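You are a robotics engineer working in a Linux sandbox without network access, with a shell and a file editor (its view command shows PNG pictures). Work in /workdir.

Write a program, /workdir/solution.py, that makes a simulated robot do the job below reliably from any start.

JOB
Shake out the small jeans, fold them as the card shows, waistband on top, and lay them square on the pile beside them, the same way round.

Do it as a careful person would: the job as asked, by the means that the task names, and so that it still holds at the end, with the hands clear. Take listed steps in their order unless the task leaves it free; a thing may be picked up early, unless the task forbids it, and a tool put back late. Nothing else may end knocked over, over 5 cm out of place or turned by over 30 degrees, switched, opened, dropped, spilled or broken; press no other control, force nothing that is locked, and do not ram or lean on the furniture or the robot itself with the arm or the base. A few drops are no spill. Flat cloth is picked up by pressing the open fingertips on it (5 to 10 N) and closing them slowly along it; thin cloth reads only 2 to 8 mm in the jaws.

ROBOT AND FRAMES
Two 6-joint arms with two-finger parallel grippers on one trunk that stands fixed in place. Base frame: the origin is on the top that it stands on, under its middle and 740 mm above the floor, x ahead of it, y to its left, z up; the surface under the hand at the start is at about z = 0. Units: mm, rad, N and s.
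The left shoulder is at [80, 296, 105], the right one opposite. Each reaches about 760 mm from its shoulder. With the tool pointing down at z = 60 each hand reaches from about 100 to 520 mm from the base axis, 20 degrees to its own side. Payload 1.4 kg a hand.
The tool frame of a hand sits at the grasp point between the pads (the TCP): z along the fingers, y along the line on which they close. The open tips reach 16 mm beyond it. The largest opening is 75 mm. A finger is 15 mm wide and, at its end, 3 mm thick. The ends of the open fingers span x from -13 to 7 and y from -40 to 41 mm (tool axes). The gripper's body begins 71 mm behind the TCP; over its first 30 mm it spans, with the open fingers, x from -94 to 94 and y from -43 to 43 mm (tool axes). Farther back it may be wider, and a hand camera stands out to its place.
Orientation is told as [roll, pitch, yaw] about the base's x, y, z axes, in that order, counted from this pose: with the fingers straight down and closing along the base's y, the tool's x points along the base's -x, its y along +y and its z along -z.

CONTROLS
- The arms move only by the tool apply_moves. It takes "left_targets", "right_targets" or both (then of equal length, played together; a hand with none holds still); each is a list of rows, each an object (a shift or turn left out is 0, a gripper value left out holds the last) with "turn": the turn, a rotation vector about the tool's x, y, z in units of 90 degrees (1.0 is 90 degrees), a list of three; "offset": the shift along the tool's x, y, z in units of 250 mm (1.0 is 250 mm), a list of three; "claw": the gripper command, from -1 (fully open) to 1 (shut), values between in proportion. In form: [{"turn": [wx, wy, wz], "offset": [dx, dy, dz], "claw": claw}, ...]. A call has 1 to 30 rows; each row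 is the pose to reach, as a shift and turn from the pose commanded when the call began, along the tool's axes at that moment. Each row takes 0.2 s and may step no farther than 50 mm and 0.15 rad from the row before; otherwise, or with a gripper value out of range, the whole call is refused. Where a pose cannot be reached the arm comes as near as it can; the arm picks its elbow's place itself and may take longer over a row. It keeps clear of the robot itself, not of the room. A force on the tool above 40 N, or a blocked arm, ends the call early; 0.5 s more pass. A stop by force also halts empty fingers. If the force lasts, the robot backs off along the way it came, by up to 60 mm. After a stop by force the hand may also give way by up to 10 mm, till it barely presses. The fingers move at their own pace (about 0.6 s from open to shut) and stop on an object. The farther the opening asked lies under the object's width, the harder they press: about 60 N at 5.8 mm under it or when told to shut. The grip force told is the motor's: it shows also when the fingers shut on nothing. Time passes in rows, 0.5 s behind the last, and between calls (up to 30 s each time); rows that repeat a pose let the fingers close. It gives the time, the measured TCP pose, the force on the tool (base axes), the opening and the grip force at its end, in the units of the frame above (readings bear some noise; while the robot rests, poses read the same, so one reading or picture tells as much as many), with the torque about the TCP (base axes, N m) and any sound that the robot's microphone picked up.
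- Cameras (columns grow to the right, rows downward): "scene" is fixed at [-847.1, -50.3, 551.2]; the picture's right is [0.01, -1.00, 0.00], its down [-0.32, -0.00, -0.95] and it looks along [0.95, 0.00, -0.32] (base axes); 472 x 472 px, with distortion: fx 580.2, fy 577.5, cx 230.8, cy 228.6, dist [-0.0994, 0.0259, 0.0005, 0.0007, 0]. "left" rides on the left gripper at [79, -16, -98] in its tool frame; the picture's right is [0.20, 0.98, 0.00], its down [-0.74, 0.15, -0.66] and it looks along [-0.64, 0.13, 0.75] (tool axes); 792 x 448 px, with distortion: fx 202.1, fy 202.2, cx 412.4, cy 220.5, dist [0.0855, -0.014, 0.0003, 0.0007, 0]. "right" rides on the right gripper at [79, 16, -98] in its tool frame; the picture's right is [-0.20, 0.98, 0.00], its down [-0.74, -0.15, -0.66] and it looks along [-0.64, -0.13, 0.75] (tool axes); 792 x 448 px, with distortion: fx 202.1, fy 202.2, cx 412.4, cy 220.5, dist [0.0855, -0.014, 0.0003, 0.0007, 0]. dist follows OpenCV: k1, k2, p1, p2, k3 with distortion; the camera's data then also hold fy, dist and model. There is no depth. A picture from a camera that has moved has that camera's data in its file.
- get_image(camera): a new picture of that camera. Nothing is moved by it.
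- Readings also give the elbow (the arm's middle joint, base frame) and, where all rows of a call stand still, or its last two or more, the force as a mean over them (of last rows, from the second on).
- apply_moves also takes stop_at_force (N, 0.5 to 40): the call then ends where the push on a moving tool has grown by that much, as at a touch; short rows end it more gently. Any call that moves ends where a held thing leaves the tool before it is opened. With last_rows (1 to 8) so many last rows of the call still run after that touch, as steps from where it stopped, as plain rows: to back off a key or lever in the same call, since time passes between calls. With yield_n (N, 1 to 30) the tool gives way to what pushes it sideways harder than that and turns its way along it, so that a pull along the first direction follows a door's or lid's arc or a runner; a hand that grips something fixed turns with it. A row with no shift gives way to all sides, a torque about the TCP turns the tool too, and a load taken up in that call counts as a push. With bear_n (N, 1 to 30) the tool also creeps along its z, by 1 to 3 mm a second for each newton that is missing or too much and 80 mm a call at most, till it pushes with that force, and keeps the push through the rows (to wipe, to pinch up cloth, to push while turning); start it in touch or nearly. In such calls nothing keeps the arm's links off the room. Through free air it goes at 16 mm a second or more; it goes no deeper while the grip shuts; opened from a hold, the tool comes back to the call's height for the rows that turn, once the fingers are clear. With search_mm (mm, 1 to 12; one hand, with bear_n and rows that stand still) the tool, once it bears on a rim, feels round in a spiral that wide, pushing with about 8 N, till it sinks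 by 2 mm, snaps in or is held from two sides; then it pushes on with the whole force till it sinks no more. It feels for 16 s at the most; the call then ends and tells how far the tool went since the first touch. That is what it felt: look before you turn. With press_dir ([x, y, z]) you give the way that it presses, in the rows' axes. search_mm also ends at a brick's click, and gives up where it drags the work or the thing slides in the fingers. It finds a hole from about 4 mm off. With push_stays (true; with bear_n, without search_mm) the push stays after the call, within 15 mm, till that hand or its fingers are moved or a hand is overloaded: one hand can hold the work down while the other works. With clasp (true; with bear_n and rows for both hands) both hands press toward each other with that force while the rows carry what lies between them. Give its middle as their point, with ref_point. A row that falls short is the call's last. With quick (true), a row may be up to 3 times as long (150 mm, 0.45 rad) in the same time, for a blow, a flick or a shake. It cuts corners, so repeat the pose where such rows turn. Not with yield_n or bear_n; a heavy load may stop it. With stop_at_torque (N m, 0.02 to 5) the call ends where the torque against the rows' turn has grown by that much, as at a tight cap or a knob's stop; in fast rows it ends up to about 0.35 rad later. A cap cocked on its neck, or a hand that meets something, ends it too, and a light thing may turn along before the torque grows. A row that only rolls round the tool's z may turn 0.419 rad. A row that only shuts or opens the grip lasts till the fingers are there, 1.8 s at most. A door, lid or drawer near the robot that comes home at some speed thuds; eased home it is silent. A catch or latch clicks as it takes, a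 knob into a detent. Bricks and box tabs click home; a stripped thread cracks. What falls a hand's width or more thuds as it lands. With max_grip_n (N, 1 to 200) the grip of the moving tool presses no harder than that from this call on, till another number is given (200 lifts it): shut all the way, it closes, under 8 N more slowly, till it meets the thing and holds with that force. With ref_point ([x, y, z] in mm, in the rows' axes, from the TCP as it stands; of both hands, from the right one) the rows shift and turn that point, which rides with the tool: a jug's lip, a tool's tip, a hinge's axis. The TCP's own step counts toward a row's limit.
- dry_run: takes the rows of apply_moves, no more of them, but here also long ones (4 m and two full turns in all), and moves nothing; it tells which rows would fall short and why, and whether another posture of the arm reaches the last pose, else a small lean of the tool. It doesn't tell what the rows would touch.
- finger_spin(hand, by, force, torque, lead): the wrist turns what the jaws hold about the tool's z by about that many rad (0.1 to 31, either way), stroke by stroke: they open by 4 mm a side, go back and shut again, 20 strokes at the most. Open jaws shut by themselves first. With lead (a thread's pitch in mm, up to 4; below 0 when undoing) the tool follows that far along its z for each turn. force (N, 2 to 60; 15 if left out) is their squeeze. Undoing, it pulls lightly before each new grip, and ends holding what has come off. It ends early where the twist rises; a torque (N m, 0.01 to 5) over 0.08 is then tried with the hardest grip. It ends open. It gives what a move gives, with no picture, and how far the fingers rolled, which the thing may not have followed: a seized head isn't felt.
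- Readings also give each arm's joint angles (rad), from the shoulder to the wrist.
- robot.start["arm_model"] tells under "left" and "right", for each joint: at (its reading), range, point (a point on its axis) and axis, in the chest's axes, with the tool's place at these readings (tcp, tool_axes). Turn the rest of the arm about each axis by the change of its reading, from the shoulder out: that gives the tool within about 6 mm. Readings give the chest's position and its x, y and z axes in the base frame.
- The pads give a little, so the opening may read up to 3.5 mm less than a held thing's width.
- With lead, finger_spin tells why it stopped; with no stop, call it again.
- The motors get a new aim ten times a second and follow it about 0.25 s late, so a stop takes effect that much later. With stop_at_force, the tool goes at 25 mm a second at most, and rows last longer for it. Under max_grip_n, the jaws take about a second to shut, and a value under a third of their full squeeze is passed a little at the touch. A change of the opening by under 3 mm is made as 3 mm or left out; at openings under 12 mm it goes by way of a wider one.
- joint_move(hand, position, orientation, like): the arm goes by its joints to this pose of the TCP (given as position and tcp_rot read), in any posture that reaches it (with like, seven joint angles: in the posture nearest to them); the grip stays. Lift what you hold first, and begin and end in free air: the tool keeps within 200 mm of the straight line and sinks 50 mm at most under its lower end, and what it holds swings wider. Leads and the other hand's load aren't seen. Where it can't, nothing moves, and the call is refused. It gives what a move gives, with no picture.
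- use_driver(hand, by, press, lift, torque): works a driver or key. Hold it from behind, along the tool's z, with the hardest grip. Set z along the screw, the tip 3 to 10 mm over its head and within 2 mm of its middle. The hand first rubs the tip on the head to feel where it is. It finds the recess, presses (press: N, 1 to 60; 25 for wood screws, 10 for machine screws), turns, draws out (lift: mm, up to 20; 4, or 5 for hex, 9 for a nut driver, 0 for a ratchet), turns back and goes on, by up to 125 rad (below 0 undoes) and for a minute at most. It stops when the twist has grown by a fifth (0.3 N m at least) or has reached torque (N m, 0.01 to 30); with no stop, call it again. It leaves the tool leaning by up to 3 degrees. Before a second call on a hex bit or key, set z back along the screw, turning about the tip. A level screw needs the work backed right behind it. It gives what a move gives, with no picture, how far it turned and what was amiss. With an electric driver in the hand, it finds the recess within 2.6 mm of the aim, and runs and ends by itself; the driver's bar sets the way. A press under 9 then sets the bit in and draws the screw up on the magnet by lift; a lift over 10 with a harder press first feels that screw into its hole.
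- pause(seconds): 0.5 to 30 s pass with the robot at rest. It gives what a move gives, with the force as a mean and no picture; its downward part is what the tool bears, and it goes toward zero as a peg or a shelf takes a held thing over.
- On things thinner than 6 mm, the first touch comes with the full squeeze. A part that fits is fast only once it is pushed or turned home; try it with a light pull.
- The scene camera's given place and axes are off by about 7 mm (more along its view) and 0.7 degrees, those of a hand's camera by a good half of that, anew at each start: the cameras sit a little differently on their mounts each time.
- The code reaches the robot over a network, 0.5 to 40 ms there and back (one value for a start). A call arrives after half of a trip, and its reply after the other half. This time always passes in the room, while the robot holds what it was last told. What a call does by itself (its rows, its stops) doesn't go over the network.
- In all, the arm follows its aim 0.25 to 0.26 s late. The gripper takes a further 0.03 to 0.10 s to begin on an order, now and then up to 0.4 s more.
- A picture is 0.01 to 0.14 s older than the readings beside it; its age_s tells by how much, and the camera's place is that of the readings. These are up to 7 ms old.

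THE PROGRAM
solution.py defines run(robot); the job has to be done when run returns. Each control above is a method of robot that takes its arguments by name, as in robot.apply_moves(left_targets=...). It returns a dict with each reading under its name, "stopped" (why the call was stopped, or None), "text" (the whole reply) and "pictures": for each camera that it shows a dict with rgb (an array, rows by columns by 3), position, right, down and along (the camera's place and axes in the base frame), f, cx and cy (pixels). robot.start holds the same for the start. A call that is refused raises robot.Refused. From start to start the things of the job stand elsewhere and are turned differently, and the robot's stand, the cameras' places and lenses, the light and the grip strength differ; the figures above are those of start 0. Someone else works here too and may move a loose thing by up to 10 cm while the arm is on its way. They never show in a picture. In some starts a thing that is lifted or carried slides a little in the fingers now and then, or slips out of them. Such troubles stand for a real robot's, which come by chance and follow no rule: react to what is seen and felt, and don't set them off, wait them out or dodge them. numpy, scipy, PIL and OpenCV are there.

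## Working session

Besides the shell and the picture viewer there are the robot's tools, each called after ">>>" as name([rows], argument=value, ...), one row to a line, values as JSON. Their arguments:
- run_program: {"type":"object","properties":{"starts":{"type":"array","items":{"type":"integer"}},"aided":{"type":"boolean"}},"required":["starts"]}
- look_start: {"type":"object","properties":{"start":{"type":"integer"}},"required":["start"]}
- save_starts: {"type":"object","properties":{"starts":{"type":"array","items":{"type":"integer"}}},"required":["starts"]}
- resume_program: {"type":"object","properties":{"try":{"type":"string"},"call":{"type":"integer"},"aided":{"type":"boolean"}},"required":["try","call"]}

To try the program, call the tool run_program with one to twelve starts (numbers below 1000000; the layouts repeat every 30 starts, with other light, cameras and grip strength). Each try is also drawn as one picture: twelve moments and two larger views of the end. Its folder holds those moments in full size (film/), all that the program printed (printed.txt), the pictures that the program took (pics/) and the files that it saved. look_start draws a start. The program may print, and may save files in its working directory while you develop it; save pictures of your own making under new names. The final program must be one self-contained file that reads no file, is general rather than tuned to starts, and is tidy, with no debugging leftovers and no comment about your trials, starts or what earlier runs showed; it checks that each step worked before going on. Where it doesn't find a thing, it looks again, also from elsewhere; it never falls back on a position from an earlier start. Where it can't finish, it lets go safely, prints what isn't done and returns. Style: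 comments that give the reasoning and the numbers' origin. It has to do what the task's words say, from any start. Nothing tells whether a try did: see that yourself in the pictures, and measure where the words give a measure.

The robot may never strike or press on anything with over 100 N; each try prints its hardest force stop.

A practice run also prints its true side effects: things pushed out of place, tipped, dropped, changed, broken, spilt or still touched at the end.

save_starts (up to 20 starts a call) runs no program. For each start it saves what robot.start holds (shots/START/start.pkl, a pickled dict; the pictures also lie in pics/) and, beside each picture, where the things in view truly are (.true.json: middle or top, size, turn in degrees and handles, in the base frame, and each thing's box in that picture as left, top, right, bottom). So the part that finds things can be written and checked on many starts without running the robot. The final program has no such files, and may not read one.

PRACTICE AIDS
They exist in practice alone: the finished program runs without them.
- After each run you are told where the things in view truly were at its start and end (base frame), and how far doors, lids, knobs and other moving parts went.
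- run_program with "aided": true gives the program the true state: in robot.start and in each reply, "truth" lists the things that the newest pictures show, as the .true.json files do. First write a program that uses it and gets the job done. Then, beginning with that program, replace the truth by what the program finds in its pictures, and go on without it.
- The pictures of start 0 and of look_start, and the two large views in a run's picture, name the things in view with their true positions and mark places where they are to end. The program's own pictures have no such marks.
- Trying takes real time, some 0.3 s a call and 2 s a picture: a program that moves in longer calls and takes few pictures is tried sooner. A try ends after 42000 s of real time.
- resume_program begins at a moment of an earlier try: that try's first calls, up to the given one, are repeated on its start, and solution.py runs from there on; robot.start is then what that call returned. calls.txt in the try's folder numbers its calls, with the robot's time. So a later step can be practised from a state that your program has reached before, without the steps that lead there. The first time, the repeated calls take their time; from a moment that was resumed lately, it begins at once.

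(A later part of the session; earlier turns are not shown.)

```bash
cd /workdir; mkdir -p tmp; python3 -c "
import pickle,json,numpy as np,cv2
ims=[]
for i in range(30):
    s=pickle.load(open(f'shots/{i}/start.pkl','rb'))
    im=s['pictures']['scene']['rgb'][:,:,::-1].copy()
    cv2.putText(im,str(i),(5,25),0,0.9,(0,0,255),2)
    ims.append(im)
    t=json.load(open(f'shots/{i}/pics/000_scene.true.json'))
    print(i, s['left_position'], s['right_position'], np.round(s['pictures']['scene']['position']), s['pictures']['scene']['rgb'].shape, s['pictures']['left']['rgb'].shape)
    for th in t['things']:
        print('    ',{k:v for k,v in th.items() if k not in('box','tilt')})
for k in range(3):
    sub=ims[k*12:k*12+12]
    while len(sub)<12: sub.append(np.zeros_like(ims[0]))
    cv2.imwrite(f'tmp/m{k}.png',np.vstack([np.hstack(sub[r*4:r*4+4]) for r in range(3)]))
"
```

```text
0 [297.1, 243.2, 133.4] [395.5, -296.3, 122.3] [-847.  -50.  551.] (472, 472, 3) (448, 792, 3)
     {'name': 'small jeans', 'centre': [211.0, -97.0, 19.0], 'corners': [[54.0, -6.0, 20.0], [241.0, -387.0, 9.0], [337.0, -345.0, 9.0], [260.0, 21.0, 30.0]], 'top_z': 74.0, 'own_corners': [[241.0, -387.0, 9.0], [308.0, -116.0, 5.0], [297.0, -121.0, 8.0], [198.0, -57.0, 2.0]], 'lies_open': 0.39, 'neck': [279.0, -27.0, 3.0]}
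     {'name': 'folded small jeans', 'centre': [459.0, -445.0, 64.0], 'size': [186.0, 241.0, 26.0], 'yaw': -45.0, 'foot_top_z': [52.0, 77.0]}
     {'name': 'folded small jeans', 'centre': [449.0, -448.0, 39.0], 'size': [186.0, 241.0, 26.0], 'yaw': -44.0, 'foot_top_z': [24.0, 53.0]}
     {'name': 'folded small jeans', 'centre': [460.0, -445.0, 13.0], 'size': [186.0, 241.0, 26.0], 'yaw': -46.0, 'foot_top_z': [-1.0, 27.0]}
     {'name': 'jeans folding card', 'centre': [509.0, -61.0, 133.0], 'size': [420.0, 193.0, 265.0], 'yaw': -51.0, 'foot_top_z': [0.0, 265.0]}
1 [298.3, 243.9, 149.5] [397.0, -296.8, 121.5] [ 228. -890.  445.] (472, 472, 3) (448, 792, 3)
     {'name': 'small jeans', 'centre': [201.0, -115.0, 19.0], 'corners': [[90.0, 29.0, 20.0], [120.0, -395.0, 10.0], [225.0, -391.0, 9.0], [290.0, -23.0, 30.0]], 'top_z': 74.0, 'own_corners': [[120.0, -395.0, 10.0], [284.0, -168.0, 5.0], [272.0, -169.0, 8.0], [204.0, -72.0, 2.0]], 'lies_open': 0.39, 'neck': [290.0, -75.0, 3.0]}
     {'name': 'folded small jeans', 'centre': [494.0, -481.0, 64.0], 'size': [186.0, 241.0, 26.0], 'yaw': -45.0, 'foot_top_z': [52.0, 77.0]}
     {'name': 'folded small jeans', 'centre': [484.0, -484.0, 39.0], 'size': [186.0, 241.0, 26.0], 'yaw': -44.0, 'foot_top_z': [24.0, 53.0]}
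     {'name': 'folded small jeans', 'centre': [495.0, -481.0, 13.0], 'size': [186.0, 241.0, 26.0], 'yaw': -46.0, 'foot_top_z': [-1.0, 27.0]}
     {'name': 'jeans folding card', 'centre': [471.0, 2.0, 133.0], 'size': [420.0, 193.0, 265.0], 'yaw': -46.0, 'foot_top_z': [0.0, 265.0]}
2 [299.0, 243.7, 179.0] [393.2, -296.4, 123.1] [-510.  -43.  452.] (472, 472, 3) (448, 792, 3)
     {'name': 'small jeans', 'centre': [198.0, -84.0, 19.0], 'corners': [[83.0, 58.0, 20.0], [123.0, -365.0, 10.0], [227.0, -360.0, 9.0], [285.0, 9.0, 30.0]], 'top_z': 74.0, 'own_corners': [[123.0, -365.0, 10.0], [282.0, -135.0, 5.0], [270.0, -137.0, 8.0], [200.0, -41.0, 2.0]], 'lies_open': 0.39, 'neck': [286.0, -42.0, 3.0]}
     {'name': 'folded small jeans', 'centre': [494.0, -481.0, 64.0], 'size': [186.0, 241.0, 26.0], 'yaw': -45.0, 'foot_top_z': [52.0, 77.0]}
     {'name': 'folded small jeans', 'centre': [484.0, -484.0, 39.0], 'size': [186.0, 241.0, 26.0], 'yaw': -44.0, 'foot_top_z': [24.0, 53.0]}
     {'name': 'folded small jeans', 'centre': [495.0, -481.0, 13.0], 'size': [186.0, 241.0, 26.0], 'yaw': -46.0, 'foot_top_z': [-1.0, 27.0]}
     {'name': 'jeans folding card', 'centre': [465.0, 30.0, 133.0], 'size': [420.0, 193.0, 265.0], 'yaw': -46.0, 'foot_top_z': [0.0, 265.0]}
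3 [297.1, 243.2, 137.2] [395.7, -296.5, 121.8] [-1284.   -46.   456.] (472, 472, 3) (448, 792, 3)
     {'name': 'small jeans', 'centre': [235.0, -140.0, 19.0], 'corners': [[75.0, -53.0, 20.0], [274.0, -428.0, 10.0], [368.0, -383.0, 9.0], [280.0, -20.0, 30.0]], 'top_z': 74.0, 'own_corners': [[274.0, -428.0, 10.0], [332.0, -155.0, 5.0], [322.0, -161.0, 8.0], [221.0, -99.0, 2.0]], 'lies_open': 0.39, 'neck': [300.0, -68.0, 3.0]}
     {'name': 'folded small jeans', 'centre': [494.0, -481.0, 64.0], 'size': [186.0, 241.0, 26.0], 'yaw': -45.0, 'foot_top_z': [52.0, 77.0]}
     {'name': 'folded small jeans', 'centre': [484.0, -484.0, 39.0], 'size': [186.0, 241.0, 26.0], 'yaw': -44.0, 'foot_top_z': [24.0, 53.0]}
     {'name': 'folded small jeans', 'centre': [495.0, -481.0, 13.0], 'size': [186.0, 241.0, 26.0], 'yaw': -46.0, 'foot_top_z': [-1.0, 27.0]}
     {'name': 'jeans folding card', 'centre': [386.0, 21.0, 133.0], 'size': [420.0, 193.0, 265.0], 'yaw': -43.0, 'foot_top_z': [0.0, 265.0]}
4 [293.9, 244.0, 146.4] [396.3, -296.5, 122.0] [-528.   58.  315.] (472, 472, 3) (448, 792, 3)
     {'name': 'small jeans', 'centre': [185.0, -111.0, 19.0], 'corners': [[53.0, 14.0, 20.0], [148.0, -400.0, 10.0], [250.0, -381.0, 9.0], [259.0, -7.0, 30.0]], 'top_z': 74.0, 'own_corners': [[148.0, -400.0, 10.0], [275.0, -151.0, 5.0], [263.0, -154.0, 8.0], [182.0, -68.0, 2.0]], 'lies_open': 0.39, 'neck': [267.0, -58.0, 3.0]}
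     {'name': 'folded small jeans', 'centre': [494.0, -481.0, 64.0], 'size': [186.0, 241.0, 26.0], 'yaw': -45.0, 'foot_top_z': [52.0, 77.0]}
     {'name': 'folded small jeans', 'centre': [484.0, -484.0, 39.0], 'size': [186.0, 241.0, 26.0], 'yaw': -44.0, 'foot_top_z': [24.0, 53.0]}
     {'name': 'folded small jeans', 'centre': [495.0, -481.0, 13.0], 'size': [186.0, 241.0, 26.0], 'yaw': -46.0, 'foot_top_z': [-1.0, 27.0]}
     {'name': 'jeans folding card', 'centre': [473.0, 5.0, 133.0], 'size': [420.0, 193.0, 265.0], 'yaw': -41.0, 'foot_top_z': [0.0, 265.0]}
5 [297.3, 243.8, 135.7] [398.0, -296.1, 121.2] [ 320. -917.  334.] (472, 472, 3) (448, 792, 3)
     {'name': 'small jeans', 'centre': [214.0, -103.0, 19.0], 'corners': [[55.0, -15.0, 20.0], [251.0, -392.0, 10.0], [346.0, -347.0, 9.0], [260.0, 16.0, 30.0]], 'top_z': 74.0, 'own_corners': [[251.0, -392.0, 10.0], [312.0, -119.0, 5.0], [301.0, -125.0, 8.0], [200.0, -63.0, 2.0]], 'lies_open': 0.39, 'neck': [280.0, -31.0, 3.0]}
     {'name': 'folded small jeans', 'centre': [494.0, -481.0, 64.0], 'size': [186.0, 241.0, 26.0], 'yaw': -45.0, 'foot_top_z': [52.0, 77.0]}
     {'name': 'folded small jeans', 'centre': [484.0, -484.0, 39.0], 'size': [186.0, 241.0, 26.0], 'yaw': -44.0, 'foot_top_z': [24.0, 53.0]}
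     {'name': 'folded small jeans', 'centre': [495.0, -481.0, 13.0], 'size': [186.0, 241.0, 26.0], 'yaw': -46.0, 'foot_top_z': [-1.0, 27.0]}
     {'name': 'jeans folding card', 'centre': [491.0, -3.0, 133.0], 'size': [420.0, 193.0, 265.0], 'yaw': -49.0, 'foot_top_z': [0.0, 265.0]}
6 [298.1, 241.8, 121.7] [395.9, -296.4, 121.4] [-523.    2.  407.] (472, 472, 3) (448, 792, 3)
     {'name': 'small jeans', 'centre': [215.0, -147.0, 19.0], 'corners': [[53.0, -63.0, 20.0], [260.0, -434.0, 10.0], [354.0, -387.0, 9.0], [258.0, -26.0, 30.0]], 'top_z': 74.0, 'own_corners': [[260.0, -434.0, 10.0], [313.0, -160.0, 5.0], [302.0, -166.0, 8.0], [200.0, -107.0, 2.0]], 'lies_open': 0.39, 'neck': [279.0, -73.0, 3.0]}
     {'name': 'folded small jeans', 'centre': [494.0, -481.0, 64.0], 'size': [186.0, 241.0, 26.0], 'yaw': -45.0, 'foot_top_z': [52.0, 77.0]}
     {'name': 'folded small jeans', 'centre': [484.0, -484.0, 39.0], 'size': [186.0, 241.0, 26.0], 'yaw': -44.0, 'foot_top_z': [24.0, 53.0]}
     {'name': 'folded small jeans', 'centre': [495.0, -481.0, 13.0], 'size': [186.0, 241.0, 26.0], 'yaw': -46.0, 'foot_top_z': [-1.0, 27.0]}
     {'name': 'jeans folding card', 'centre': [449.0, 6.0, 133.0], 'size': [420.0, 193.0, 265.0], 'yaw': -49.0, 'foot_top_z': [0.0, 265.0]}
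7 [297.6, 242.9, 121.8] [396.9, -296.1, 121.7] [-878.  -66.  436.] (472, 472, 3) (448, 792, 3)
     {'name': 'small jeans', 'centre': [212.0, -90.0, 19.0], 'corners': [[91.0, 46.0, 20.0], [151.0, -375.0, 10.0], [255.0, -364.0, 9.0], [295.0, 7.0, 30.0]], 'top_z': 74.0, 'own_corners': [[151.0, -375.0, 10.0], [299.0, -137.0, 5.0], [287.0, -139.0, 8.0], [212.0, -47.0, 2.0]], 'lies_open': 0.39, 'neck': [298.0, -44.0, 3.0]}
     {'name': 'folded small jeans', 'centre': [494.0, -481.0, 64.0], 'size': [186.0, 241.0, 26.0], 'yaw': -45.0, 'foot_top_z': [52.0, 77.0]}
     {'name': 'jeans folding card', 'centre': [551.0, -126.0, 133.0], 'size': [420.0, 193.0, 265.0], 'yaw': -46.0, 'foot_top_z': [0.0, 265.0]}
     {'name': 'folded small jeans', 'centre': [484.0, -484.0, 39.0], 'size': [186.0, 241.0, 26.0], 'yaw': -44.0, 'foot_top_z': [24.0, 53.0]}
     {'name': 'folded small jeans', 'centre': [495.0, -481.0, 13.0], 'size': [186.0, 241.0, 26.0], 'yaw': -46.0, 'foot_top_z': [-1.0, 27.0]}
8 [297.4, 243.2, 126.2] [397.2, -297.1, 121.6] [-772.  140.  657.] (472, 472, 3) (448, 792, 3)
     {'name': 'small jeans', 'centre': [217.0, -124.0, 19.0], 'corners': [[65.0, -23.0, 20.0], [230.0, -415.0, 10.0], [328.0, -378.0, 9.0], [272.0, -9.0, 30.0]], 'top_z': 74.0, 'own_corners': [[230.0, -415.0, 10.0], [313.0, -148.0, 5.0], [301.0, -153.0, 8.0], [206.0, -82.0, 2.0]], 'lies_open': 0.39, 'neck': [288.0, -58.0, 3.0]}
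     {'name': 'folded small jeans', 'centre': [529.0, -516.0, 64.0], 'size': [186.0, 241.0, 26.0], 'yaw': -45.0, 'foot_top_z': [52.0, 77.0]}
     {'name': 'folded small jeans', 'centre': [520.0, -519.0, 39.0], 'size': [186.0, 241.0, 26.0], 'yaw': -44.0, 'foot_top_z': [24.0, 53.0]}
     {'name': 'jeans folding card', 'centre': [588.0, -82.0, 133.0], 'size': [420.0, 193.0, 265.0], 'yaw': -44.0, 'foot_top_z': [0.0, 265.0]}
     {'name': 'folded small jeans', 'centre': [531.0, -516.0, 13.0], 'size': [186.0, 241.0, 26.0], 'yaw': -46.0, 'foot_top_z': [-1.0, 27.0]}
9 [300.1, 244.6, 292.7] [395.4, -296.3, 121.2] [-843.   67.  566.] (472, 472, 3) (448, 792, 3)
     {'name': 'small jeans', 'centre': [249.0, -150.0, 19.0], 'corners': [[146.0, 0.0, 20.0], [153.0, -425.0, 10.0], [258.0, -428.0, 9.0], [343.0, -64.0, 30.0]], 'top_z': 74.0, 'own_corners': [[153.0, -425.0, 10.0], [329.0, -208.0, 5.0], [317.0, -208.0, 8.0], [255.0, -108.0, 2.0]], 'lies_open': 0.39, 'neck': [340.0, -115.0, 3.0]}
     {'name': 'folded small jeans', 'centre': [494.0, -481.0, 64.0], 'size': [186.0, 241.0, 26.0], 'yaw': -45.0, 'foot_top_z': [52.0, 77.0]}
     {'name': 'folded small jeans', 'centre': [484.0, -484.0, 39.0], 'size': [186.0, 241.0, 26.0], 'yaw': -44.0, 'foot_top_z': [24.0, 53.0]}
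     {'name': 'folded small jeans', 'centre': [495.0, -481.0, 13.0], 'size': [186.0, 241.0, 26.0], 'yaw': -46.0, 'foot_top_z': [-1.0, 27.0]}
     {'name': 'jeans folding card', 'centre': [442.0, 65.0, 133.0], 'size': [420.0, 193.0, 265.0], 'yaw': -44.0, 'foot_top_z': [0.0, 265.0]}
10 [298.9, 243.6, 178.4] [397.2, -296.3, 121.2] [-882. -103.  426.] (472, 472, 3) (448, 792, 3)
     {'name': 'small jeans', 'centre': [197.0, -152.0, 19.0], 'corners': [[38.0, -65.0, 20.0], [236.0, -440.0, 10.0], [331.0, -395.0, 9.0], [243.0, -32.0, 30.0]], 'top_z': 74.0, 'own_corners': [[236.0, -440.0, 10.0], [295.0, -167.0, 5.0], [284.0, -173.0, 8.0], [183.0, -111.0, 2.0]], 'lies_open': 0.39, 'neck': [263.0, -80.0, 3.0]}
     {'name': 'folded small jeans', 'centre': [494.0, -481.0, 64.0], 'size': [186.0, 241.0, 26.0], 'yaw': -45.0, 'foot_top_z': [52.0, 77.0]}
     {'name': 'folded small jeans', 'centre': [484.0, -484.0, 39.0], 'size': [186.0, 241.0, 26.0], 'yaw': -44.0, 'foot_top_z': [24.0, 53.0]}
     {'name': 'folded small jeans', 'centre': [495.0, -481.0, 13.0], 'size': [186.0, 241.0, 26.0], 'yaw': -46.0, 'foot_top_z': [-1.0, 27.0]}
     {'name': 'jeans folding card', 'centre': [477.0, 41.0, 133.0], 'size': [420.0, 193.0, 265.0], 'yaw': -43.0, 'foot_top_z': [0.0, 265.0]}
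11 [295.3, 243.8, 146.8] [394.4, -296.9, 122.4] [  364. -1295.   617.] (472, 472, 3) (448, 792, 3)
     {'name': 'small jeans', 'centre': [210.0, -84.0, 19.0], 'corners': [[84.0, 47.0, 20.0], [161.0, -371.0, 10.0], [265.0, -356.0, 9.0], [289.0, 17.0, 30.0]], 'top_z': 74.0, 'own_corners': [[161.0, -371.0, 10.0], [299.0, -128.0, 5.0], [287.0, -130.0, 8.0], [209.0, -41.0, 2.0]], 'lies_open': 0.39, 'neck': [294.0, -35.0, 3.0]}
     {'name': 'folded small jeans', 'centre': [494.0, -481.0, 64.0], 'size': [186.0, 241.0, 26.0], 'yaw': -45.0, 'foot_top_z': [52.0, 77.0]}
     {'name': 'jeans folding card', 'centre': [552.0, -133.0, 133.0], 'size': [420.0, 193.0, 265.0], 'yaw': -48.0, 'foot_top_z': [0.0, 265.0]}
     {'name': 'folded small jeans', 'centre': [484.0, -484.0, 39.0], 'size': [186.0, 241.0, 26.0], 'yaw': -44.0, 'foot_top_z': [24.0, 53.0]}
     {'name': 'folded small jeans', 'centre': [495.0, -481.0, 13.0], 'size': [186.0, 241.0, 26.0], 'yaw': -46.0, 'foot_top_z': [-1.0, 27.0]}
12 [297.3, 243.3, 136.1] [396.5, -297.0, 121.8] [-518.  -72.  423.] (472, 472, 3) (448, 792, 3)
     {'name': 'small jeans', 'centre': [217.0, -128.0, 19.0], 'corners': [[67.0, -24.0, 20.0], [225.0, -419.0, 10.0], [323.0, -384.0, 9.0], [275.0, -13.0, 30.0]], 'top_z': 74.0, 'own_corners': [[225.0, -419.0, 10.0], [312.0, -153.0, 5.0], [301.0, -158.0, 8.0], [207.0, -86.0, 2.0]], 'lies_open': 0.39, 'neck': [290.0, -63.0, 3.0]}
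     {'name': 'folded small jeans', 'centre': [529.0, -516.0, 64.0], 'size': [186.0, 241.0, 26.0], 'yaw': -45.0, 'foot_top_z': [52.0, 77.0]}
     {'name': 'folded small jeans', 'centre': [520.0, -519.0, 39.0], 'size': [186.0, 241.0, 26.0], 'yaw': -44.0, 'foot_top_z': [24.0, 53.0]}
     {'name': 'folded small jeans', 'centre': [531.0, -516.0, 13.0], 'size': [186.0, 241.0, 26.0], 'yaw': -46.0, 'foot_top_z': [-1.0, 27.0]}
     {'name': 'jeans folding card', 'centre': [578.0, -46.0, 133.0], 'size': [420.0, 193.0, 265.0], 'yaw': -45.0, 'foot_top_z': [0.0, 265.0]}
13 [296.6, 243.8, 140.3] [392.7, -296.8, 124.8] [-534.  -82.  372.] (472, 472, 3) (448, 792, 3)
     {'name': 'small jeans', 'centre': [258.0, -160.0, 19.0], 'corners': [[171.0, 0.0, 20.0], [134.0, -423.0, 10.0], [237.0, -437.0, 9.0], [360.0, -84.0, 30.0]], 'top_z': 74.0, 'own_corners': [[134.0, -423.0, 10.0], [331.0, -225.0, 5.0], [319.0, -225.0, 8.0], [268.0, -118.0, 2.0]], 'lies_open': 0.39, 'neck': [352.0, -135.0, 3.0]}
     {'name': 'folded small jeans', 'centre': [494.0, -481.0, 64.0], 'size': [186.0, 241.0, 26.0], 'yaw': -45.0, 'foot_top_z': [52.0, 77.0]}
     {'name': 'folded small jeans', 'centre': [484.0, -484.0, 39.0], 'size': [186.0, 241.0, 26.0], 'yaw': -44.0, 'foot_top_z': [24.0, 53.0]}
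     {'name': 'folded small jeans', 'centre': [495.0, -481.0, 13.0], 'size': [186.0, 241.0, 26.0], 'yaw': -46.0, 'foot_top_z': [-1.0, 27.0]}
     {'name': 'jeans folding card', 'centre': [489.0, -9.0, 133.0], 'size': [420.0, 193.0, 265.0], 'yaw': -38.0, 'foot_top_z': [0.0, 265.0]}
14 [297.3, 243.5, 127.9] [396.2, -296.4, 121.3] [-853.   27.  520.] (472, 472, 3) (448, 792, 3)
     {'name': 'small jeans', 'centre': [220.0, -109.0, 19.0], 'corners': [[120.0, 43.0, 20.0], [117.0, -382.0, 10.0], [222.0, -387.0, 9.0], [316.0, -25.0, 30.0]], 'top_z': 74.0, 'own_corners': [[117.0, -382.0, 10.0], [299.0, -169.0, 5.0], [286.0, -169.0, 8.0], [226.0, -67.0, 2.0]], 'lies_open': 0.39, 'neck': [311.0, -77.0, 3.0]}
     {'name': 'folded small jeans', 'centre': [494.0, -481.0, 64.0], 'size': [186.0, 241.0, 26.0], 'yaw': -45.0, 'foot_top_z': [52.0, 77.0]}
     {'name': 'folded small jeans', 'centre': [484.0, -484.0, 39.0], 'size': [186.0, 241.0, 26.0], 'yaw': -44.0, 'foot_top_z': [24.0, 53.0]}
     {'name': 'folded small jeans', 'centre': [495.0, -481.0, 13.0], 'size': [186.0, 241.0, 26.0], 'yaw': -46.0, 'foot_top_z': [-1.0, 27.0]}
     {'name': 'jeans folding card', 'centre': [475.0, -13.0, 133.0], 'size': [420.0, 193.0, 265.0], 'yaw': -44.0, 'foot_top_z': [0.0, 265.0]}
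15 [299.4, 243.2, 291.9] [397.4, -296.1, 121.2] [-538.   35.  342.] (472, 472, 3) (448, 792, 3)
     {'name': 'small jeans', 'centre': [214.0, -73.0, 19.0], 'corners': [[74.0, 43.0, 20.0], [195.0, -364.0, 10.0], [296.0, -338.0, 9.0], [281.0, 35.0, 30.0]], 'top_z': 74.0, 'own_corners': [[195.0, -364.0, 10.0], [306.0, -107.0, 5.0], [295.0, -111.0, 8.0], [208.0, -31.0, 2.0]], 'lies_open': 0.39, 'neck': [292.0, -16.0, 3.0]}
     {'name': 'folded small jeans', 'centre': [494.0, -481.0, 64.0], 'size': [186.0, 241.0, 26.0], 'yaw': -45.0, 'foot_top_z': [52.0, 77.0]}
     {'name': 'folded small jeans', 'centre': [484.0, -484.0, 39.0], 'size': [186.0, 241.0, 26.0], 'yaw': -44.0, 'foot_top_z': [24.0, 53.0]}
     {'name': 'folded small jeans', 'centre': [495.0, -481.0, 13.0], 'size': [186.0, 241.0, 26.0], 'yaw': -46.0, 'foot_top_z': [-1.0, 27.0]}
     {'name': 'jeans folding card', 'centre': [425.0, 17.0, 133.0], 'size': [420.0, 193.0, 265.0], 'yaw': -55.0, 'foot_top_z': [0.0, 265.0]}
16 [298.0, 243.3, 120.1] [396.3, -296.6, 121.6] [-1191.   292.   608.] (472, 472, 3) (448, 792, 3)
     {'name': 'small jeans', 'centre': [243.0, -119.0, 19.0], 'corners': [[121.0, 16.0, 20.0], [185.0, -404.0, 10.0], [289.0, -393.0, 9.0], [325.0, -21.0, 30.0]], 'top_z': 74.0, 'own_corners': [[185.0, -404.0, 10.0], [330.0, -165.0, 5.0], [318.0, -167.0, 8.0], [243.0, -76.0, 2.0]], 'lies_open': 0.4, 'neck': [329.0, -72.0, 3.0]}
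     {'name': 'folded small jeans', 'centre': [494.0, -481.0, 64.0], 'size': [186.0, 241.0, 26.0], 'yaw': -45.0, 'foot_top_z': [52.0, 77.0]}
     {'name': 'folded small jeans', 'centre': [484.0, -484.0, 39.0], 'size': [186.0, 241.0, 26.0], 'yaw': -44.0, 'foot_top_z': [24.0, 53.0]}
     {'name': 'folded small jeans', 'centre': [495.0, -481.0, 13.0], 'size': [186.0, 241.0, 26.0], 'yaw': -46.0, 'foot_top_z': [-1.0, 27.0]}
     {'name': 'jeans folding card', 'centre': [549.0, -51.0, 133.0], 'size': [420.0, 193.0, 265.0], 'yaw': -50.0, 'foot_top_z': [0.0, 265.0]}
17 [297.4, 243.6, 124.2] [396.5, -296.7, 121.5] [ 332. -894.  510.] (472, 472, 3) (448, 792, 3)
     {'name': 'small jeans', 'centre': [213.0, -70.0, 19.0], 'corners': [[79.0, 53.0, 20.0], [182.0, -359.0, 10.0], [284.0, -338.0, 9.0], [286.0, 36.0, 30.0]], 'top_z': 74.0, 'own_corners': [[182.0, -359.0, 10.0], [305.0, -108.0, 5.0], [293.0, -111.0, 8.0], [209.0, -27.0, 2.0]], 'lies_open': 0.39, 'neck': [294.0, -16.0, 3.0]}
     {'name': 'folded small jeans', 'centre': [494.0, -481.0, 64.0], 'size': [186.0, 241.0, 26.0], 'yaw': -45.0, 'foot_top_z': [52.0, 77.0]}
     {'name': 'folded small jeans', 'centre': [484.0, -484.0, 39.0], 'size': [186.0, 241.0, 26.0], 'yaw': -44.0, 'foot_top_z': [24.0, 53.0]}
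     {'name': 'folded small jeans', 'centre': [495.0, -481.0, 13.0], 'size': [186.0, 241.0, 26.0], 'yaw': -46.0, 'foot_top_z': [-1.0, 27.0]}
     {'name': 'jeans folding card', 'centre': [514.0, -49.0, 133.0], 'size': [420.0, 193.0, 265.0], 'yaw': -52.0, 'foot_top_z': [0.0, 265.0]}
18 [298.0, 243.0, 119.2] [398.0, -296.5, 122.0] [-542.  -77.  356.] (472, 472, 3) (448, 792, 3)
     {'name': 'small jeans', 'centre': [207.0, -163.0, 19.0], 'corners': [[50.0, -70.0, 20.0], [234.0, -453.0, 10.0], [330.0, -412.0, 9.0], [256.0, -45.0, 30.0]], 'top_z': 74.0, 'own_corners': [[234.0, -453.0, 10.0], [304.0, -182.0, 5.0], [293.0, -188.0, 8.0], [194.0, -122.0, 2.0]], 'lies_open': 0.39, 'neck': [275.0, -94.0, 3.0]}
     {'name': 'folded small jeans', 'centre': [494.0, -481.0, 64.0], 'size': [186.0, 241.0, 26.0], 'yaw': -45.0, 'foot_top_z': [52.0, 77.0]}
     {'name': 'folded small jeans', 'centre': [484.0, -484.0, 39.0], 'size': [186.0, 241.0, 26.0], 'yaw': -44.0, 'foot_top_z': [24.0, 53.0]}
     {'name': 'folded small jeans', 'centre': [495.0, -481.0, 13.0], 'size': [186.0, 241.0, 26.0], 'yaw': -46.0, 'foot_top_z': [-1.0, 27.0]}
     {'name': 'jeans folding card', 'centre': [532.0, -3.0, 133.0], 'size': [420.0, 193.0, 265.0], 'yaw': -45.0, 'foot_top_z': [0.0, 265.0]}
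19 [297.4, 243.2, 127.8] [395.9, -296.2, 121.4] [-853.  114.  446.] (472, 472, 3) (448, 792, 3)
     {'name': 'small jeans', 'centre': [221.0, -106.0, 19.0], 'corners': [[81.0, 11.0, 20.0], [202.0, -396.0, 10.0], [303.0, -371.0, 9.0], [288.0, 3.0, 30.0]], 'top_z': 74.0, 'own_corners': [[202.0, -396.0, 10.0], [314.0, -140.0, 5.0], [302.0, -144.0, 8.0], [215.0, -63.0, 2.0]], 'lies_open': 0.39, 'neck': [299.0, -48.0, 3.0]}
     {'name': 'folded small jeans', 'centre': [494.0, -481.0, 64.0], 'size': [186.0, 241.0, 26.0], 'yaw': -45.0, 'foot_top_z': [52.0, 77.0]}
     {'name': 'folded small jeans', 'centre': [484.0, -484.0, 39.0], 'size': [186.0, 241.0, 26.0], 'yaw': -44.0, 'foot_top_z': [24.0, 53.0]}
     {'name': 'jeans folding card', 'centre': [399.0, 42.0, 133.0], 'size': [420.0, 193.0, 265.0], 'yaw': -39.0, 'foot_top_z': [0.0, 265.0]}
     {'name': 'folded small jeans', 'centre': [495.0, -481.0, 13.0], 'size': [186.0, 241.0, 26.0], 'yaw': -46.0, 'foot_top_z': [-1.0, 27.0]}
20 [298.2, 243.2, 121.7] [397.4, -296.0, 121.2] [-534. -172.  394.] (472, 472, 3) (448, 792, 3)
     {'name': 'small jeans', 'centre': [297.0, -219.0, 19.0], 'corners': [[161.0, -99.0, 20.0], [271.0, -509.0, 10.0], [373.0, -486.0, 9.0], [368.0, -113.0, 30.0]], 'top_z': 74.0, 'own_corners': [[271.0, -509.0, 10.0], [389.0, -256.0, 5.0], [377.0, -259.0, 8.0], [292.0, -177.0, 2.0]], 'lies_open': 0.39, 'neck': [377.0, -164.0, 3.0]}
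     {'name': 'jeans folding card', 'centre': [536.0, -94.0, 133.0], 'size': [420.0, 193.0, 265.0], 'yaw': -43.0, 'foot_top_z': [0.0, 265.0]}
     {'name': 'folded small jeans', 'centre': [529.0, -516.0, 64.0], 'size': [186.0, 241.0, 26.0], 'yaw': -45.0, 'foot_top_z': [52.0, 77.0]}
     {'name': 'folded small jeans', 'centre': [520.0, -519.0, 39.0], 'size': [186.0, 241.0, 26.0], 'yaw': -44.0, 'foot_top_z': [24.0, 53.0]}
     {'name': 'folded small jeans', 'centre': [531.0, -516.0, 13.0], 'size': [186.0, 241.0, 26.0], 'yaw': -46.0, 'foot_top_z': [-1.0, 27.0]}
21 [297.6, 243.0, 125.3] [395.8, -296.8, 122.3] [-860.  -90.  524.] (472, 472, 3) (448, 792, 3)
     {'name': 'small jeans', 'centre': [201.0, -65.0, 19.0], 'corners': [[63.0, 53.0, 20.0], [181.0, -355.0, 9.0], [282.0, -331.0, 10.0], [270.0, 43.0, 31.0]], 'top_z': 74.0, 'own_corners': [[181.0, -355.0, 9.0], [293.0, -100.0, 5.0], [282.0, -103.0, 8.0], [196.0, -22.0, 2.0]], 'lies_open': 0.39, 'neck': [280.0, -8.0, 4.0]}
     {'name': 'folded small jeans', 'centre': [494.0, -481.0, 64.0], 'size': [186.0, 241.0, 26.0], 'yaw': -45.0, 'foot_top_z': [52.0, 77.0]}
     {'name': 'jeans folding card', 'centre': [505.0, -97.0, 133.0], 'size': [420.0, 193.0, 265.0], 'yaw': -45.0, 'foot_top_z': [0.0, 265.0]}
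     {'name': 'folded small jeans', 'centre': [484.0, -484.0, 39.0], 'size': [186.0, 241.0, 26.0], 'yaw': -44.0, 'foot_top_z': [24.0, 53.0]}
     {'name': 'folded small jeans', 'centre': [495.0, -481.0, 13.0], 'size': [186.0, 241.0, 26.0], 'yaw': -46.0, 'foot_top_z': [-1.0, 27.0]}
22 [296.9, 243.6, 131.8] [396.1, -296.9, 121.6] [-1192.   265.   612.] (472, 472, 3) (448, 792, 3)
     {'name': 'small jeans', 'centre': [228.0, -111.0, 19.0], 'corners': [[79.0, -7.0, 20.0], [234.0, -402.0, 10.0], [333.0, -368.0, 9.0], [286.0, 3.0, 30.0]], 'top_z': 74.0, 'own_corners': [[234.0, -402.0, 10.0], [323.0, -138.0, 5.0], [312.0, -142.0, 8.0], [219.0, -70.0, 2.0]], 'lies_open': 0.39, 'neck': [301.0, -47.0, 3.0]}
     {'name': 'folded small jeans', 'centre': [494.0, -481.0, 64.0], 'size': [186.0, 241.0, 26.0], 'yaw': -45.0, 'foot_top_z': [52.0, 77.0]}
     {'name': 'folded small jeans', 'centre': [484.0, -484.0, 39.0], 'size': [186.0, 241.0, 26.0], 'yaw': -44.0, 'foot_top_z': [24.0, 53.0]}
     {'name': 'jeans folding card', 'centre': [532.0, -91.0, 133.0], 'size': [420.0, 193.0, 265.0], 'yaw': -49.0, 'foot_top_z': [0.0, 265.0]}
     {'name': 'folded small jeans', 'centre': [495.0, -481.0, 13.0], 'size': [186.0, 241.0, 26.0], 'yaw': -46.0, 'foot_top_z': [-1.0, 27.0]}
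23 [297.1, 243.0, 127.5] [396.0, -296.8, 121.5] [ 763. -873.  389.] (472, 472, 3) (448, 792, 3)
     {'name': 'small jeans', 'centre': [217.0, -116.0, 19.0], 'corners': [[83.0, 8.0, 20.0], [184.0, -405.0, 10.0], [287.0, -384.0, 9.0], [290.0, -11.0, 30.0]], 'top_z': 74.0, 'own_corners': [[184.0, -405.0, 10.0], [308.0, -154.0, 5.0], [296.0, -157.0, 8.0], [213.0, -73.0, 2.0]], 'lies_open': 0.39, 'neck': [298.0, -62.0, 3.0]}
     {'name': 'folded small jeans', 'centre': [494.0, -481.0, 64.0], 'size': [186.0, 241.0, 26.0], 'yaw': -45.0, 'foot_top_z': [52.0, 77.0]}
     {'name': 'folded small jeans', 'centre': [484.0, -484.0, 39.0], 'size': [186.0, 241.0, 26.0], 'yaw': -44.0, 'foot_top_z': [24.0, 53.0]}
     {'name': 'jeans folding card', 'centre': [556.0, -111.0, 133.0], 'size': [420.0, 193.0, 265.0], 'yaw': -32.0, 'foot_top_z': [0.0, 265.0]}
     {'name': 'folded small jeans', 'centre': [495.0, -481.0, 13.0], 'size': [186.0, 241.0, 26.0], 'yaw': -46.0, 'foot_top_z': [-1.0, 27.0]}
24 [297.2, 243.6, 127.8] [395.7, -296.2, 121.4] [-1202.   313.   516.] (472, 472, 3) (448, 792, 3)
     {'name': 'small jeans', 'centre': [217.0, -162.0, 19.0], 'corners': [[54.0, -82.0, 20.0], [269.0, -448.0, 10.0], [361.0, -399.0, 9.0], [257.0, -40.0, 30.0]], 'top_z': 74.0, 'own_corners': [[269.0, -448.0, 10.0], [316.0, -172.0, 5.0], [305.0, -179.0, 8.0], [201.0, -122.0, 2.0]], 'lies_open': 0.39, 'neck': [279.0, -87.0, 3.0]}
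     {'name': 'folded small jeans', 'centre': [494.0, -481.0, 64.0], 'size': [186.0, 241.0, 26.0], 'yaw': -45.0, 'foot_top_z': [52.0, 77.0]}
     {'name': 'jeans folding card', 'centre': [530.0, -110.0, 133.0], 'size': [420.0, 193.0, 265.0], 'yaw': -50.0, 'foot_top_z': [0.0, 265.0]}
     {'name': 'folded small jeans', 'centre': [484.0, -484.0, 39.0], 'size': [186.0, 241.0, 26.0], 'yaw': -44.0, 'foot_top_z': [24.0, 53.0]}
     {'name': 'folded small jeans', 'centre': [495.0, -481.0, 13.0], 'size': [186.0, 241.0, 26.0], 'yaw': -46.0, 'foot_top_z': [-1.0, 27.0]}
25 [297.9, 243.1, 120.3] [396.1, -296.4, 121.7] [ 300. -959.  353.] (472, 472, 3) (448, 792, 3)
     {'name': 'small jeans', 'centre': [253.0, -143.0, 19.0], 'corners': [[92.0, -59.0, 20.0], [298.0, -430.0, 10.0], [392.0, -383.0, 9.0], [296.0, -22.0, 30.0]], 'top_z': 74.0, 'own_corners': [[298.0, -430.0, 10.0], [351.0, -156.0, 5.0], [341.0, -162.0, 8.0], [239.0, -102.0, 2.0]], 'lies_open': 0.39, 'neck': [317.0, -69.0, 3.0]}
     {'name': 'folded small jeans', 'centre': [494.0, -481.0, 64.0], 'size': [186.0, 241.0, 26.0], 'yaw': -45.0, 'foot_top_z': [52.0, 77.0]}
     {'name': 'folded small jeans', 'centre': [484.0, -484.0, 39.0], 'size': [186.0, 241.0, 26.0], 'yaw': -44.0, 'foot_top_z': [24.0, 53.0]}
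     {'name': 'folded small jeans', 'centre': [495.0, -481.0, 13.0], 'size': [186.0, 241.0, 26.0], 'yaw': -46.0, 'foot_top_z': [-1.0, 27.0]}
     {'name': 'jeans folding card', 'centre': [540.0, -47.0, 133.0], 'size': [420.0, 193.0, 265.0], 'yaw': -50.0, 'foot_top_z': [0.0, 265.0]}
26 [297.4, 244.0, 130.5] [398.0, -296.4, 121.5] [-516. -225.  441.] (472, 472, 3) (448, 792, 3)
     {'name': 'small jeans', 'centre': [200.0, -177.0, 19.0], 'corners': [[73.0, -46.0, 20.0], [151.0, -464.0, 10.0], [255.0, -449.0, 9.0], [278.0, -76.0, 30.0]], 'top_z': 74.0, 'own_corners': [[151.0, -464.0, 10.0], [288.0, -220.0, 5.0], [276.0, -223.0, 8.0], [198.0, -134.0, 2.0]], 'lies_open': 0.39, 'neck': [283.0, -127.0, 3.0]}
     {'name': 'folded small jeans', 'centre': [494.0, -481.0, 64.0], 'size': [186.0, 241.0, 26.0], 'yaw': -45.0, 'foot_top_z': [52.0, 77.0]}
     {'name': 'folded small jeans', 'centre': [484.0, -484.0, 39.0], 'size': [186.0, 241.0, 26.0], 'yaw': -44.0, 'foot_top_z': [24.0, 53.0]}
     {'name': 'folded small jeans', 'centre': [495.0, -481.0, 13.0], 'size': [186.0, 241.0, 26.0], 'yaw': -46.0, 'foot_top_z': [-1.0, 27.0]}
     {'name': 'jeans folding card', 'centre': [545.0, -67.0, 133.0], 'size': [420.0, 193.0, 265.0], 'yaw': -41.0, 'foot_top_z': [0.0, 265.0]}
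27 [299.8, 243.5, 180.0] [396.2, -296.4, 121.8] [-845.  202.  360.] (472, 472, 3) (448, 792, 3)
     {'name': 'small jeans', 'centre': [196.0, -109.0, 19.0], 'corners': [[56.0, 7.0, 20.0], [179.0, -400.0, 10.0], [280.0, -374.0, 9.0], [263.0, 0.0, 30.0]], 'top_z': 74.0, 'own_corners': [[179.0, -400.0, 10.0], [289.0, -143.0, 5.0], [277.0, -147.0, 8.0], [190.0, -67.0, 2.0]], 'lies_open': 0.39, 'neck': [274.0, -51.0, 3.0]}
     {'name': 'folded small jeans', 'centre': [494.0, -481.0, 64.0], 'size': [186.0, 241.0, 26.0], 'yaw': -45.0, 'foot_top_z': [52.0, 77.0]}
     {'name': 'folded small jeans', 'centre': [484.0, -484.0, 39.0], 'size': [186.0, 241.0, 26.0], 'yaw': -44.0, 'foot_top_z': [24.0, 53.0]}
     {'name': 'folded small jeans', 'centre': [495.0, -481.0, 13.0], 'size': [186.0, 241.0, 26.0], 'yaw': -46.0, 'foot_top_z': [-1.0, 27.0]}
     {'name': 'jeans folding card', 'centre': [436.0, 13.0, 133.0], 'size': [420.0, 193.0, 265.0], 'yaw': -57.0, 'foot_top_z': [0.0, 265.0]}
28 [296.8, 243.7, 141.9] [397.6, -296.4, 121.7] [-1264.  -127.   546.] (472, 472, 3) (448, 792, 3)
     {'name': 'small jeans', 'centre': [241.0, -109.0, 19.0], 'corners': [[105.0, 12.0, 20.0], [214.0, -399.0, 10.0], [316.0, -376.0, 9.0], [312.0, -3.0, 30.0]], 'top_z': 74.0, 'own_corners': [[214.0, -399.0, 10.0], [333.0, -146.0, 5.0], [321.0, -149.0, 8.0], [236.0, -67.0, 2.0]], 'lies_open': 0.39, 'neck': [321.0, -54.0, 3.0]}
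     {'name': 'folded small jeans', 'centre': [494.0, -481.0, 64.0], 'size': [186.0, 241.0, 26.0], 'yaw': -45.0, 'foot_top_z': [52.0, 77.0]}
     {'name': 'folded small jeans', 'centre': [484.0, -484.0, 39.0], 'size': [186.0, 241.0, 26.0], 'yaw': -44.0, 'foot_top_z': [24.0, 53.0]}
     {'name': 'jeans folding card', 'centre': [412.0, 50.0, 133.0], 'size': [420.0, 193.0, 265.0], 'yaw': -36.0, 'foot_top_z': [0.0, 265.0]}
     {'name': 'folded small jeans', 'centre': [495.0, -481.0, 13.0], 'size': [186.0, 241.0, 26.0], 'yaw': -46.0, 'foot_top_z': [-1.0, 27.0]}
29 [297.5, 243.3, 131.3] [396.4, -297.0, 121.9] [-519. -216.  423.] (472, 472, 3) (448, 792, 3)
     {'name': 'small jeans', 'centre': [236.0, -154.0, 19.0], 'corners': [[123.0, -11.0, 20.0], [158.0, -435.0, 10.0], [262.0, -431.0, 9.0], [324.0, -62.0, 30.0]], 'top_z': 74.0, 'own_corners': [[158.0, -435.0, 10.0], [319.0, -207.0, 5.0], [307.0, -208.0, 8.0], [239.0, -111.0, 2.0]], 'lies_open': 0.39, 'neck': [324.0, -114.0, 3.0]}
     {'name': 'folded small jeans', 'centre': [494.0, -481.0, 64.0], 'size': [186.0, 241.0, 26.0], 'yaw': -45.0, 'foot_top_z': [52.0, 77.0]}
     {'name': 'folded small jeans', 'centre': [484.0, -484.0, 39.0], 'size': [186.0, 241.0, 26.0], 'yaw': -44.0, 'foot_top_z': [24.0, 53.0]}
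     {'name': 'jeans folding card', 'centre': [394.0, 41.0, 133.0], 'size': [420.0, 193.0, 265.0], 'yaw': -39.0, 'foot_top_z': [0.0, 265.0]}
     {'name': 'folded small jeans', 'centre': [495.0, -481.0, 13.0], 'size': [186.0, 241.0, 26.0], 'yaw': -46.0, 'foot_top_z': [-1.0, 27.0]}
```

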